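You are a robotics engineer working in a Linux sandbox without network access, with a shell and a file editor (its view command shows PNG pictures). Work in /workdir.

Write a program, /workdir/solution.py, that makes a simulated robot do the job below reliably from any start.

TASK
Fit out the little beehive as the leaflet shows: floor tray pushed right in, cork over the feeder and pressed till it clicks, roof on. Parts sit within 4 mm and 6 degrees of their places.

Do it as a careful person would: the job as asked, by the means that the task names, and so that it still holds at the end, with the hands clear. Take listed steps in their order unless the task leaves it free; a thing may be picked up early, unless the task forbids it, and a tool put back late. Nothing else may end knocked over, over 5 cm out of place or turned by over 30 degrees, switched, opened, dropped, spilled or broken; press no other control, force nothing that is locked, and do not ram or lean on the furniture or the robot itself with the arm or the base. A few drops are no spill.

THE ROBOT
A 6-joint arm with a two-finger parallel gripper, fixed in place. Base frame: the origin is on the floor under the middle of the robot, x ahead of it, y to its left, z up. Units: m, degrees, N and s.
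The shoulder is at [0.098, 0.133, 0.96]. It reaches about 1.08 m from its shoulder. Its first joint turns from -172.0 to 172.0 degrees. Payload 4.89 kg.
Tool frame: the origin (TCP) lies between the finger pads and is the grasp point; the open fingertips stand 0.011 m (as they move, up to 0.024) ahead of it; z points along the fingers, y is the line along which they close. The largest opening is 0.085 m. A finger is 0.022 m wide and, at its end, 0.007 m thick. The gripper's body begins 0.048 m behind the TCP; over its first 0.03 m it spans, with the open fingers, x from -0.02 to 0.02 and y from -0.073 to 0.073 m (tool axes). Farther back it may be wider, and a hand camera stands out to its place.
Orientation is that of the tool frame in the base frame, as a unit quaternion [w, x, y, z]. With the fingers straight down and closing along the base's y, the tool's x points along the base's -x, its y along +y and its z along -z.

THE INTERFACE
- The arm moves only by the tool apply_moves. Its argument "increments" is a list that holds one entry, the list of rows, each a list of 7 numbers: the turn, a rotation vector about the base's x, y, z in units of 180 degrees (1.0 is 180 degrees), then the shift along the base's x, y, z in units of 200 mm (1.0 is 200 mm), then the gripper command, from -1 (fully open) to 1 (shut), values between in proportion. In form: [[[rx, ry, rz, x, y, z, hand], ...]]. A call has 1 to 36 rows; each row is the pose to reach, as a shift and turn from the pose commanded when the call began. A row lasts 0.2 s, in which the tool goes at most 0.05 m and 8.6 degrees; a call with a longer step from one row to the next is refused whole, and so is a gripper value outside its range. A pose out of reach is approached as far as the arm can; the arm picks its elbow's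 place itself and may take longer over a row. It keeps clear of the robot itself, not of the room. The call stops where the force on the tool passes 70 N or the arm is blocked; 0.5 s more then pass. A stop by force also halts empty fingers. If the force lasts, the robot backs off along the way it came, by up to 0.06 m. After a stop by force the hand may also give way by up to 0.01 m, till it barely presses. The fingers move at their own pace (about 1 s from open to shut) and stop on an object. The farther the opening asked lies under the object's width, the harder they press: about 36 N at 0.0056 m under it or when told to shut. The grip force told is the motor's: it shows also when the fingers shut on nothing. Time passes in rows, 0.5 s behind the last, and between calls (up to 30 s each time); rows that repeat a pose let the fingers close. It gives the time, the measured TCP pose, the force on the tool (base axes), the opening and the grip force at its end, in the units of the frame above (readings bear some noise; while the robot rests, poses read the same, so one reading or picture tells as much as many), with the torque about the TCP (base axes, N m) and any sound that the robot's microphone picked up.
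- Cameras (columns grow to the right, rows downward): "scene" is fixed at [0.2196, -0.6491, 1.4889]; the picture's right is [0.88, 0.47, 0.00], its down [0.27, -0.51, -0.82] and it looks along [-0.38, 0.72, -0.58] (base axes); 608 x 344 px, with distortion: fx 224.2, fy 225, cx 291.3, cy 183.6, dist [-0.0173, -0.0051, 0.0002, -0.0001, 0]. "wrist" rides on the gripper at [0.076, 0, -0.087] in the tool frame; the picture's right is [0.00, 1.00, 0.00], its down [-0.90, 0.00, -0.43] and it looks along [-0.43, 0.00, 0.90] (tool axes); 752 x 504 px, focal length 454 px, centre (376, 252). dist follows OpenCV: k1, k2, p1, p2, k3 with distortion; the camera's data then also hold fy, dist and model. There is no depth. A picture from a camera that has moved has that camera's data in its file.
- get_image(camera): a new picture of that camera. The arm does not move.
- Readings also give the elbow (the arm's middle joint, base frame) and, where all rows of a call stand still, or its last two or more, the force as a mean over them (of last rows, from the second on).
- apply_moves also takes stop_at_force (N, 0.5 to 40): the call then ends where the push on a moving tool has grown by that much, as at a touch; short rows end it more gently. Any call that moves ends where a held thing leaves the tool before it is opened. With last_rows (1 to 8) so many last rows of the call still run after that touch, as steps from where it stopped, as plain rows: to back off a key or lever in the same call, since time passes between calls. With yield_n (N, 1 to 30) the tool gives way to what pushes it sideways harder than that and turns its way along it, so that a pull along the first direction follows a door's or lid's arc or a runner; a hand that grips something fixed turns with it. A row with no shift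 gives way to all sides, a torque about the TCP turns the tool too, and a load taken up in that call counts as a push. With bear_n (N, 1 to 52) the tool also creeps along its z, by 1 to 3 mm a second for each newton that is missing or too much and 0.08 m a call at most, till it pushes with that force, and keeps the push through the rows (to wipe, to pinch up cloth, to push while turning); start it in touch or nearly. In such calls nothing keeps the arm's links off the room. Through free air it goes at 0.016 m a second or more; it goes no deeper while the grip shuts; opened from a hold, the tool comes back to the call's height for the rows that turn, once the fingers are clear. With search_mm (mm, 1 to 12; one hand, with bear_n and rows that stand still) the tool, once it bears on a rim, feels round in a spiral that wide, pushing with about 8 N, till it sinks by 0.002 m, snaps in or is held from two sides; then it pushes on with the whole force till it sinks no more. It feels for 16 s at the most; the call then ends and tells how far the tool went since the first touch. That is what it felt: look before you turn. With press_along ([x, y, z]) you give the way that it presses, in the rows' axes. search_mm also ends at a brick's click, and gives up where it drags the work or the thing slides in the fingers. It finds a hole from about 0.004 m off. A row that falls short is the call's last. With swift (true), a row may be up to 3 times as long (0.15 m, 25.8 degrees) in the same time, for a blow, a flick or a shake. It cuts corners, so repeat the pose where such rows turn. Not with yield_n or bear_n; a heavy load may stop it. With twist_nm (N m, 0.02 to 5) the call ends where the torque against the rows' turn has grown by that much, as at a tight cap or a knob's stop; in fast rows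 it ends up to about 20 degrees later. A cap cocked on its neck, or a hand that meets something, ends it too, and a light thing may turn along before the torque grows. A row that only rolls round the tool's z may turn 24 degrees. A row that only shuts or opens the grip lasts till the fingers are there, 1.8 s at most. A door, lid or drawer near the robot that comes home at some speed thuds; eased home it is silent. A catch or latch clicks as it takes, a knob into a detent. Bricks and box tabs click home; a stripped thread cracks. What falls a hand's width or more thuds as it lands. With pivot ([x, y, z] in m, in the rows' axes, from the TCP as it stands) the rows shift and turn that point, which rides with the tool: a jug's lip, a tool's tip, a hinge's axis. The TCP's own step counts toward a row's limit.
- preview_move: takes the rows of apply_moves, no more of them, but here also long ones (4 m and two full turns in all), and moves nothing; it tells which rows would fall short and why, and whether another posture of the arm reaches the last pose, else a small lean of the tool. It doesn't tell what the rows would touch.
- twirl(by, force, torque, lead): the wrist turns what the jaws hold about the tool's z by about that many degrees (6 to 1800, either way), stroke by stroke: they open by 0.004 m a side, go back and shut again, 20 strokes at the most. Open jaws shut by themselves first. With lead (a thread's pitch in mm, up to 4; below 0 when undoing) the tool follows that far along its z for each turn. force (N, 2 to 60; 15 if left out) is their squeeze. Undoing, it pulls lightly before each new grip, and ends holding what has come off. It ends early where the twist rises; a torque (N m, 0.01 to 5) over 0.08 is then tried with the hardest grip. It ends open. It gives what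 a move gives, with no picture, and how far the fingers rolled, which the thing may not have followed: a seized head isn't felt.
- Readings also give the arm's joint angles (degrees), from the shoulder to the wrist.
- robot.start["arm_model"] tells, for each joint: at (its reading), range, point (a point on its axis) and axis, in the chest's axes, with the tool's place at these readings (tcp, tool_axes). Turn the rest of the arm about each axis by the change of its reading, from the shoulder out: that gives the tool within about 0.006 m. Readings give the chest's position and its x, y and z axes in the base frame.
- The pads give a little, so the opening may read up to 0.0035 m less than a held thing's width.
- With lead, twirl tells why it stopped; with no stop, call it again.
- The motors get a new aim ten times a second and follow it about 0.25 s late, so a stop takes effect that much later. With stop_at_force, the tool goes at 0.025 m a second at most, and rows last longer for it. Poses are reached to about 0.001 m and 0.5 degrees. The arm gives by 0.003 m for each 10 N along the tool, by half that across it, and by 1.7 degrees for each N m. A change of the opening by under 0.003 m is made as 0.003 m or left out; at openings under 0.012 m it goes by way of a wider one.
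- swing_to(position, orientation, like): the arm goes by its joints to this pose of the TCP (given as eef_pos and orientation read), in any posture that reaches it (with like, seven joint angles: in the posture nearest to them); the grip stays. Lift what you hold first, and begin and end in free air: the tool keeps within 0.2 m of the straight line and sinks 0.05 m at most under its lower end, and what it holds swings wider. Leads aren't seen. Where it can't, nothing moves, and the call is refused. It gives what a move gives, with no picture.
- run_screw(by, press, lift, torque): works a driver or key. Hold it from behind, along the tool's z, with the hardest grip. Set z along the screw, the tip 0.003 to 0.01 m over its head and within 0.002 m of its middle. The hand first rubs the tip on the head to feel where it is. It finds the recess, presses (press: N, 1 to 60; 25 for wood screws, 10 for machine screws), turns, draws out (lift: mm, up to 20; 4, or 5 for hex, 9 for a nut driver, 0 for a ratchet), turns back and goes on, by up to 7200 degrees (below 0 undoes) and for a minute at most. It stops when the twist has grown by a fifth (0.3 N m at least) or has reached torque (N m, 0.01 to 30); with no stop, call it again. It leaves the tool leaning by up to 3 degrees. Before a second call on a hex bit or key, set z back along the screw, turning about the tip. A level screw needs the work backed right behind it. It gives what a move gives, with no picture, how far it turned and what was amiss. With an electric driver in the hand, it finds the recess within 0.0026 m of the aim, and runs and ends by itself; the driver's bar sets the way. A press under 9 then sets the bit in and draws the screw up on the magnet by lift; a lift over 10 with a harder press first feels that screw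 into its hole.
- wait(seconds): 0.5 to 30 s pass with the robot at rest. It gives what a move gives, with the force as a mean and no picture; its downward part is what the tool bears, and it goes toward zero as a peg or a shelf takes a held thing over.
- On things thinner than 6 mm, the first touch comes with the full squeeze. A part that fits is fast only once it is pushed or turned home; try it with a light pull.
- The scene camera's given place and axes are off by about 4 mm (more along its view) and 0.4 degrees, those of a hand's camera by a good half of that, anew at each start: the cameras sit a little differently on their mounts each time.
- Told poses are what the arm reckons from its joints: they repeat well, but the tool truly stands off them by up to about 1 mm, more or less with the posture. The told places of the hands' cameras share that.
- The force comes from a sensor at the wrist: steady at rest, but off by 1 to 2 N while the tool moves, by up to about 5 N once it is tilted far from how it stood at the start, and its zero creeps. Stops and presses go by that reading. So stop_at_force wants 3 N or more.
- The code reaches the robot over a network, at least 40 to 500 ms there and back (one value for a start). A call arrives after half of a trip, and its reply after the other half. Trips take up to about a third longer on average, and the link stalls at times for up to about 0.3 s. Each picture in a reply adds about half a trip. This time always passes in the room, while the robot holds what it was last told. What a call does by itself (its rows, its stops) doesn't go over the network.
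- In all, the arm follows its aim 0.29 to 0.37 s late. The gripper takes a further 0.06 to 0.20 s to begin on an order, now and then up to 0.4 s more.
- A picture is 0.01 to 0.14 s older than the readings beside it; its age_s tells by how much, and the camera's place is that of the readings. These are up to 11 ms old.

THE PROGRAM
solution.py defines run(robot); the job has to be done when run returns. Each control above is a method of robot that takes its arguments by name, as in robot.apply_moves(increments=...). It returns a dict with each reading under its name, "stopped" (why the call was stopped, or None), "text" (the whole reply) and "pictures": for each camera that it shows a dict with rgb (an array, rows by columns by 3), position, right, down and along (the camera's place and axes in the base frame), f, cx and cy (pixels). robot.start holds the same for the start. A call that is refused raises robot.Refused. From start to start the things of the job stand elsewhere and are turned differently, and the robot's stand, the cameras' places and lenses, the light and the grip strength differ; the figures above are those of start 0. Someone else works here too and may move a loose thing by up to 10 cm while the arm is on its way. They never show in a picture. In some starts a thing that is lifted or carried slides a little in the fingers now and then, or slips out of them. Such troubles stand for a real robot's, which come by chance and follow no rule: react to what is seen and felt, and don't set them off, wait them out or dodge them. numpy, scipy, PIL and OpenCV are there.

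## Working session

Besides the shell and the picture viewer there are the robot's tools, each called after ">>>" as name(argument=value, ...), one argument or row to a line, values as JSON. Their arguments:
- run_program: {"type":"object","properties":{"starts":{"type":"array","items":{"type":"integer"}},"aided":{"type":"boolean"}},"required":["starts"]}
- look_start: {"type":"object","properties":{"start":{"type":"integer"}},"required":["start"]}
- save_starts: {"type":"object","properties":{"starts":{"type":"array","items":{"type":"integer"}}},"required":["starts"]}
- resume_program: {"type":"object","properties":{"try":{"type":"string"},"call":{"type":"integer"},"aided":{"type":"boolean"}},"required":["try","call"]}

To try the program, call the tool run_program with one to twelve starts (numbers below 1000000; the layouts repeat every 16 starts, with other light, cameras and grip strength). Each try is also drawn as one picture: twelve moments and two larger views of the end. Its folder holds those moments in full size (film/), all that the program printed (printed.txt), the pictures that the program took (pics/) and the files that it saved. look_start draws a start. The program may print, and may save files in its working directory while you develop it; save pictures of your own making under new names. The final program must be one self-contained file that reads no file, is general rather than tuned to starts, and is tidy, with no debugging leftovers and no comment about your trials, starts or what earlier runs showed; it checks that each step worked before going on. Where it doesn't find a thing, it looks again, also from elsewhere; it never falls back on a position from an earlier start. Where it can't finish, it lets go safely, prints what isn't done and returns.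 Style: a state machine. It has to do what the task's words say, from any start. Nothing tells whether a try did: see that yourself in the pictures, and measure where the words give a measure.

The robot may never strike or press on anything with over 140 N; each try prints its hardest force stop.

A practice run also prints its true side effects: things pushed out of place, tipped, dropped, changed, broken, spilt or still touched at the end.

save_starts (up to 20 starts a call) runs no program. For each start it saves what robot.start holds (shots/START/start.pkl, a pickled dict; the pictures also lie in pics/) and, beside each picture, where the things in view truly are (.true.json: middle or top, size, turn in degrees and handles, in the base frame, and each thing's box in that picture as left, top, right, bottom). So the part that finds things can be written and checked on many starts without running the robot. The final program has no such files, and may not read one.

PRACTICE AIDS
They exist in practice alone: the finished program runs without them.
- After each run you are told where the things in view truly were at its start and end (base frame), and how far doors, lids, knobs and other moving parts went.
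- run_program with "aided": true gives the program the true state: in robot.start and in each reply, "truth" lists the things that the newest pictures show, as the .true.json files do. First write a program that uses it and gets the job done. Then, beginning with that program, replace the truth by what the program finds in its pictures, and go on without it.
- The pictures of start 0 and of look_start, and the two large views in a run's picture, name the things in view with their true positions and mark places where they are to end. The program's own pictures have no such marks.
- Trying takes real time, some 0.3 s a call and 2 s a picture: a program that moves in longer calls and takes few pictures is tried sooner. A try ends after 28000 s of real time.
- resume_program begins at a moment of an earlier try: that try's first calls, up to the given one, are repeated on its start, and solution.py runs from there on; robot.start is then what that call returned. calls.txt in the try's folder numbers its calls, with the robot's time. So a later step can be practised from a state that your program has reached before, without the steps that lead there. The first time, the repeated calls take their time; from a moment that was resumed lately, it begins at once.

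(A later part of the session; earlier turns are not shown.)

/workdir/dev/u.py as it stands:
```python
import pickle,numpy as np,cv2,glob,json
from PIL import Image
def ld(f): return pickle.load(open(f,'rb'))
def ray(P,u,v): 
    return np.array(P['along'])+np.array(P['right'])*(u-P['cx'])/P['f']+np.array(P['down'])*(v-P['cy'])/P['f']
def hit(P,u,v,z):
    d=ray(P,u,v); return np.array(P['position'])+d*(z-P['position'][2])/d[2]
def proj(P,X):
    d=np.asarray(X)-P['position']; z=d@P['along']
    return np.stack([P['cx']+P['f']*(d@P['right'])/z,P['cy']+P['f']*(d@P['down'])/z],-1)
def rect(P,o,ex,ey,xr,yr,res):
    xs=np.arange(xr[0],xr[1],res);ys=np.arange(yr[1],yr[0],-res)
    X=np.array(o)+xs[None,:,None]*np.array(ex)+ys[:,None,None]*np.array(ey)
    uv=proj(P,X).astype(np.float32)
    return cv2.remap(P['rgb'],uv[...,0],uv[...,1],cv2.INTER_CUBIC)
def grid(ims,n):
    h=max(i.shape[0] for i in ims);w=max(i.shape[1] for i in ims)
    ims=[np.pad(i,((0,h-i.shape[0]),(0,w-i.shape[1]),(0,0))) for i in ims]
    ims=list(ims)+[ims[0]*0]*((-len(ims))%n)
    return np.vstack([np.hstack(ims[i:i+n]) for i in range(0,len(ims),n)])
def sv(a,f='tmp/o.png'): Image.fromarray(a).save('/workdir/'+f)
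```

```bash
cd /workdir; grep -A14 -m2 ERR runs/005_start1/printed.txt | head -60; grep -n ERR runs/005_start1/printed.txt | cut -c1-120|head; cat > tmp/l.py <<'E'
import sys;sys.path.insert(0,'dev')
from u import *
fs=sorted(glob.glob(sys.argv[1]+'/v_*.pkl'))
idx=[int(a) for a in sys.argv[2].split(',')]
print([fs[i].split('/')[-1] for i in idx])
sv(grid([np.ascontiguousarray(ld(fs[i])['pic']['rgb'][::-1,::-1]) for i in idx],2))
E
python3 tmp/l.py runs/005_start1 0,1,2,3,4,5
```

```text
ERR 0.020548433927300682 [0.5886 0.5557 0.9999] [0.60914057 0.55514057 1.        ] time: 68.3
eef_pos: [0.5886, 0.5557, 0.9999]
orientation: [-0.184, -0.383, 0.902, -0.074]
force: [0.2, -0.3, 0.4]
moment: [0.06, 0.01, -0.03]
opening: 0.0852
gripper_force: 0.1
joint angles: [37.3, 65.4, 0.0, 6.0, 48.8, 92.9, -8.1]
elbow: [0.3629, 0.24, 1.137]
out of reach, approached as far as the arm can: row 8 (row 8: joint 3 at its end (1 is at the shoulder); short by 0.021 m and 2.0 degrees)
joints allow a turn about the tool's z of: [180.0, -160.0]
chest position: [0.0, 0.0001, 0.96]
chest axes: [[1.0, -0.0001, 0.0], [0.0001, 1.0, 0.0], [0.0, 0.0, 1.0]]
ERR 0.021252370927194543 [0.5879 0.5555 0.8782] [0.60914057 0.55514057 0.87881   ] time: 70.3
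eef_pos: [0.5879, 0.5555, 0.8782]
orientation: [-0.184, -0.382, 0.902, -0.077]
force: [-0.7, -0.3, 0.9]
mean force: [0.39, -0.02, -0.32]
moment: [0.09, -0.12, 0.0]
opening: 0.0852
gripper_force: 0.0
joint angles: [37.4, 59.9, 0.0, 35.0, 72.1, 93.2, -7.8]
elbow: [0.348, 0.2289, 1.173]
joints allow a turn about the tool's z of: [180.0, -160.0]
chest position: [0.0, 0.0001, 0.96]
chest axes: [[1.0, 0.0, 0.0], [0.0, 1.0, 0.0], [0.0, 0.0, 1.0]]
ERR 0.020021243571737915 [0.541  0.5077 0.8467] [0.56100536 0.50700536 0.84709147] time: 73.3
eef_pos: [0.541, 0.5077, 0.8467]
1:ERR 0.020548433927300682 [0.5886 0.5557 0.9999] [0.60914057 0.55514057 1.        ] time: 68.3
14:ERR 0.021252370927194543 [0.5879 0.5555 0.8782] [0.60914057 0.55514057 0.87881   ] time: 70.3
27:ERR 0.020021243571737915 [0.541  0.5077 0.8467] [0.56100536 0.50700536 0.84709147] time: 73.3
40:ERR 0.020512378284842342 [0.5405 0.5072 0.9995] [0.56100536 0.50700536 1.        ] time: 75.6
52:ERR 0.02079449726785973 [0.8262 0.0198 0.9995] [0.84698147 0.01925981 1.        ] time: 79.3
64:ERR 0.020492689848161442 [0.8265 0.0198 0.9284] [0.84698147 0.01925981 0.92881   ] time: 81.1
77:ERR 0.02112993831675614 [0.8259 0.0206 0.9995] [0.84698147 0.01925981 1.        ] time: 83.0
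89:ERR 0.02018474099250372 [ 0.7681 -0.0426  1.    ] [ 0.78825376 -0.04371794  1.        ] time: 85.2
101:ERR 0.02065989576647663 [ 0.7676 -0.0433  0.8988] [ 0.78825376 -0.04371794  0.89908086] time: 87.3
114:ERR 0.020656205383400527 [ 0.7676 -0.0434  1.    ] [ 0.78825376 -0.04371794  1.        ] time: 89.4
['v_00_htop.pkl', 'v_01_htop2.pkl', 'v_02_hback1.pkl', 'v_03_hback2.pkl', 'v_04_htop3.pkl', 'v_05_htop4.pkl']
```

View /workdir/tmp/o.png

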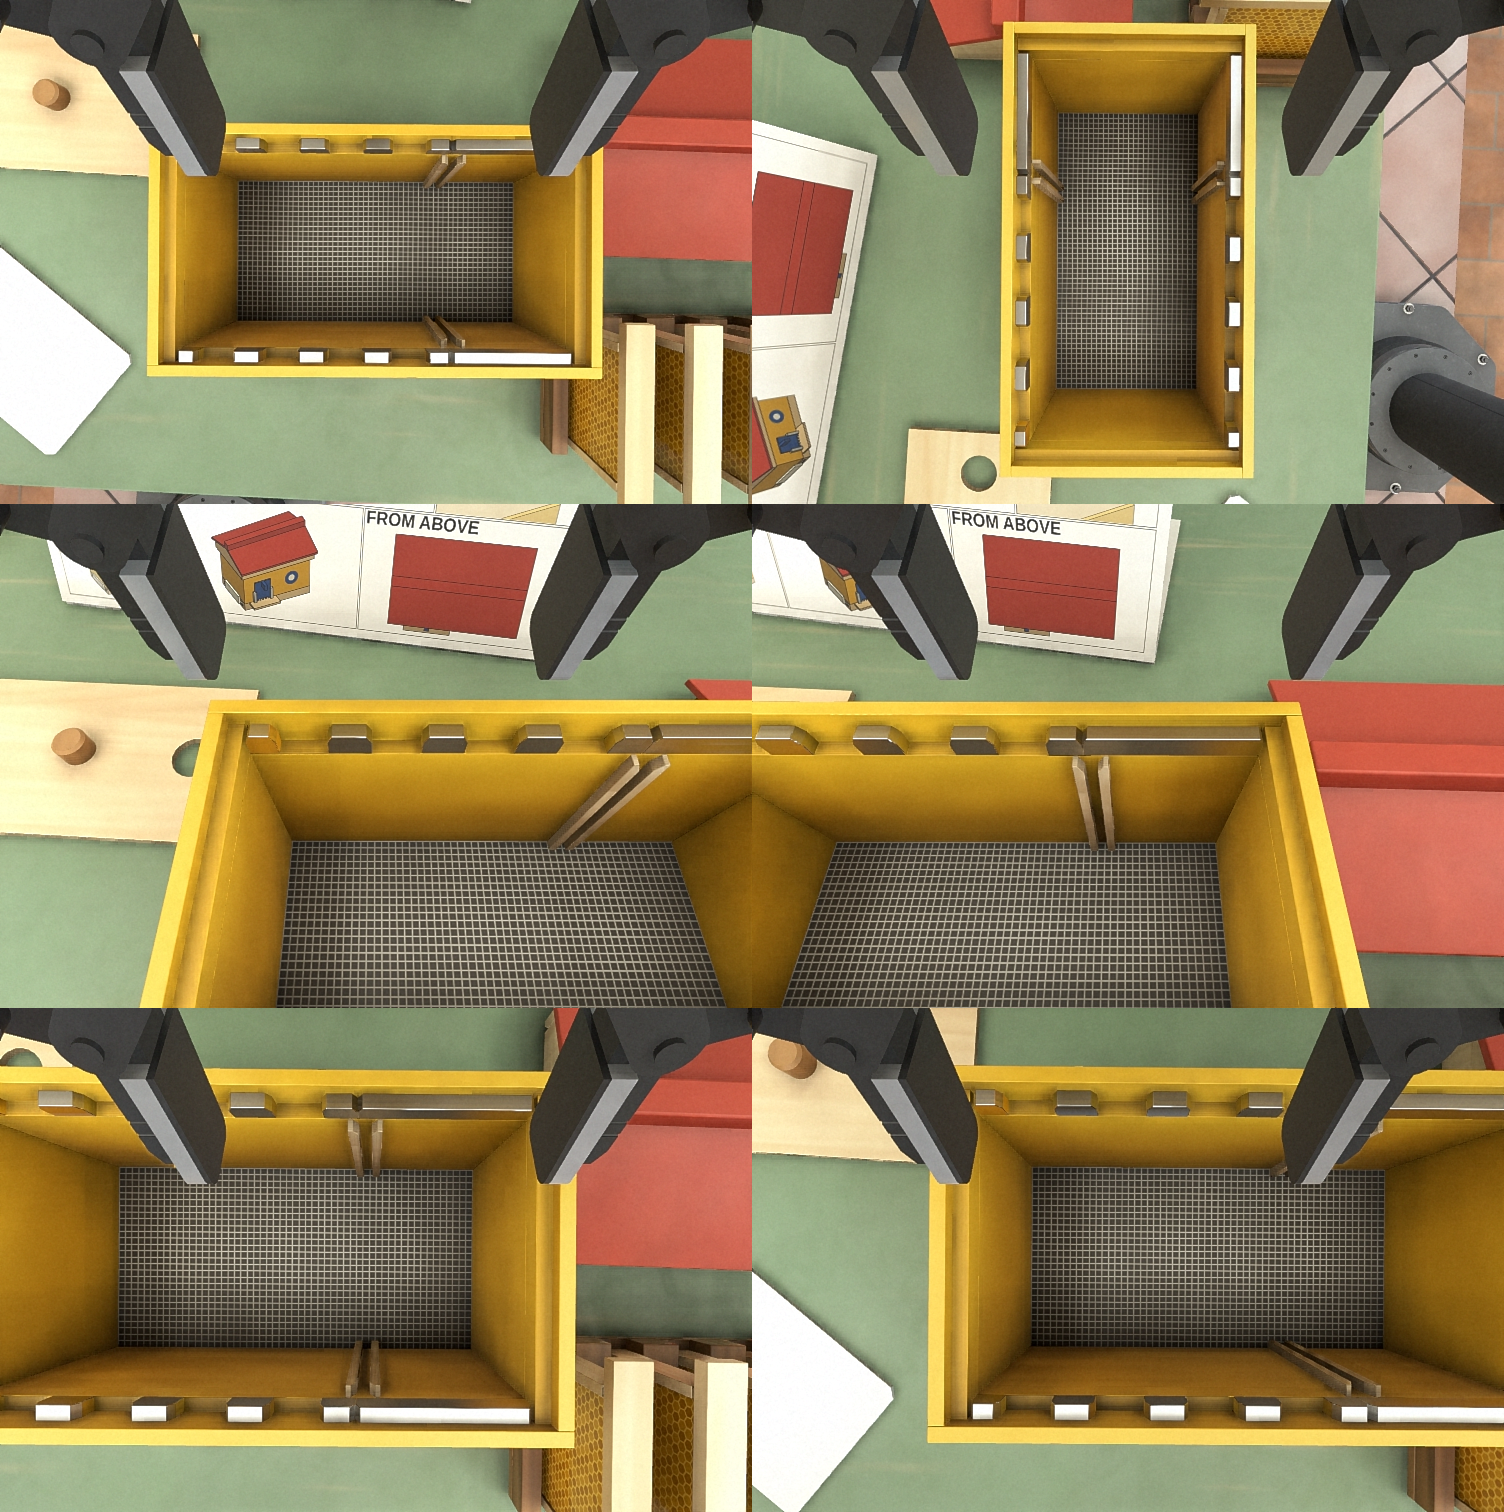

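```bash
cd /workdir; python3 tmp/l.py runs/005_start1 6,7,8,9,10,12
```

```text
['v_06_front.pkl', 'v_07_front2.pkl', 'v_08_front3.pkl', 'v_09_slot.pkl', 'v_10_slot2.pkl', 'v_12_tray2.pkl']
```

View /workdir/tmp/o.png

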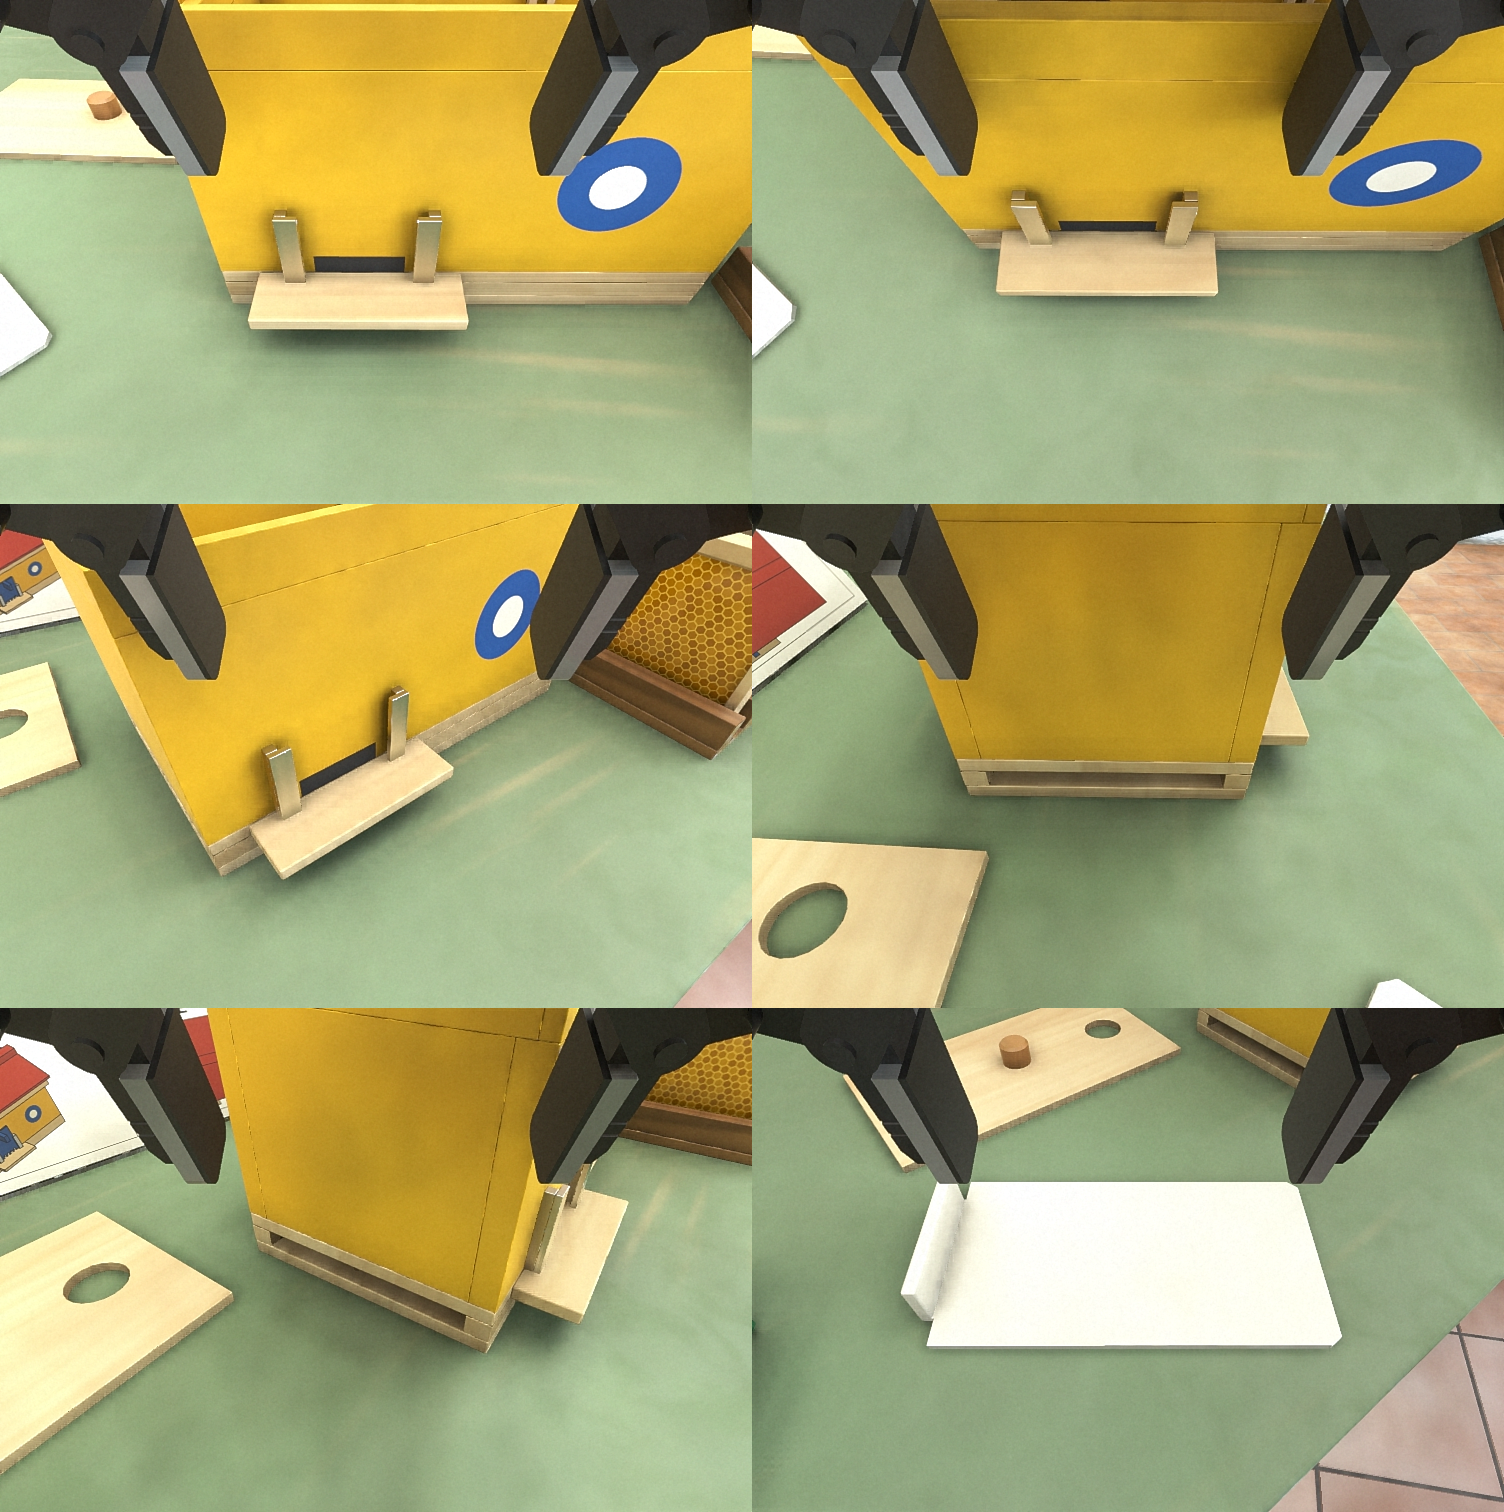

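```bash
cd /workdir; python3 tmp/l.py runs/005_start1 13,14,17,18,19,20; cp tmp/o.png tmp/a.png;  python3 tmp/l.py runs/005_start1 21,22,23,24,25,26
```

```text
['v_13_feeder.pkl', 'v_14_feeder2.pkl', 'v_17_frames.pkl', 'v_18_frames2.pkl', 'v_19_frames3.pkl', 'v_20_excl.pkl']
['v_21_roof.pkl', 'v_22_roof2.pkl', 'v_23_gate.pkl', 'v_24_gate2.pkl', 'v_25_gate3.pkl', 'v_26_cork.pkl']
```

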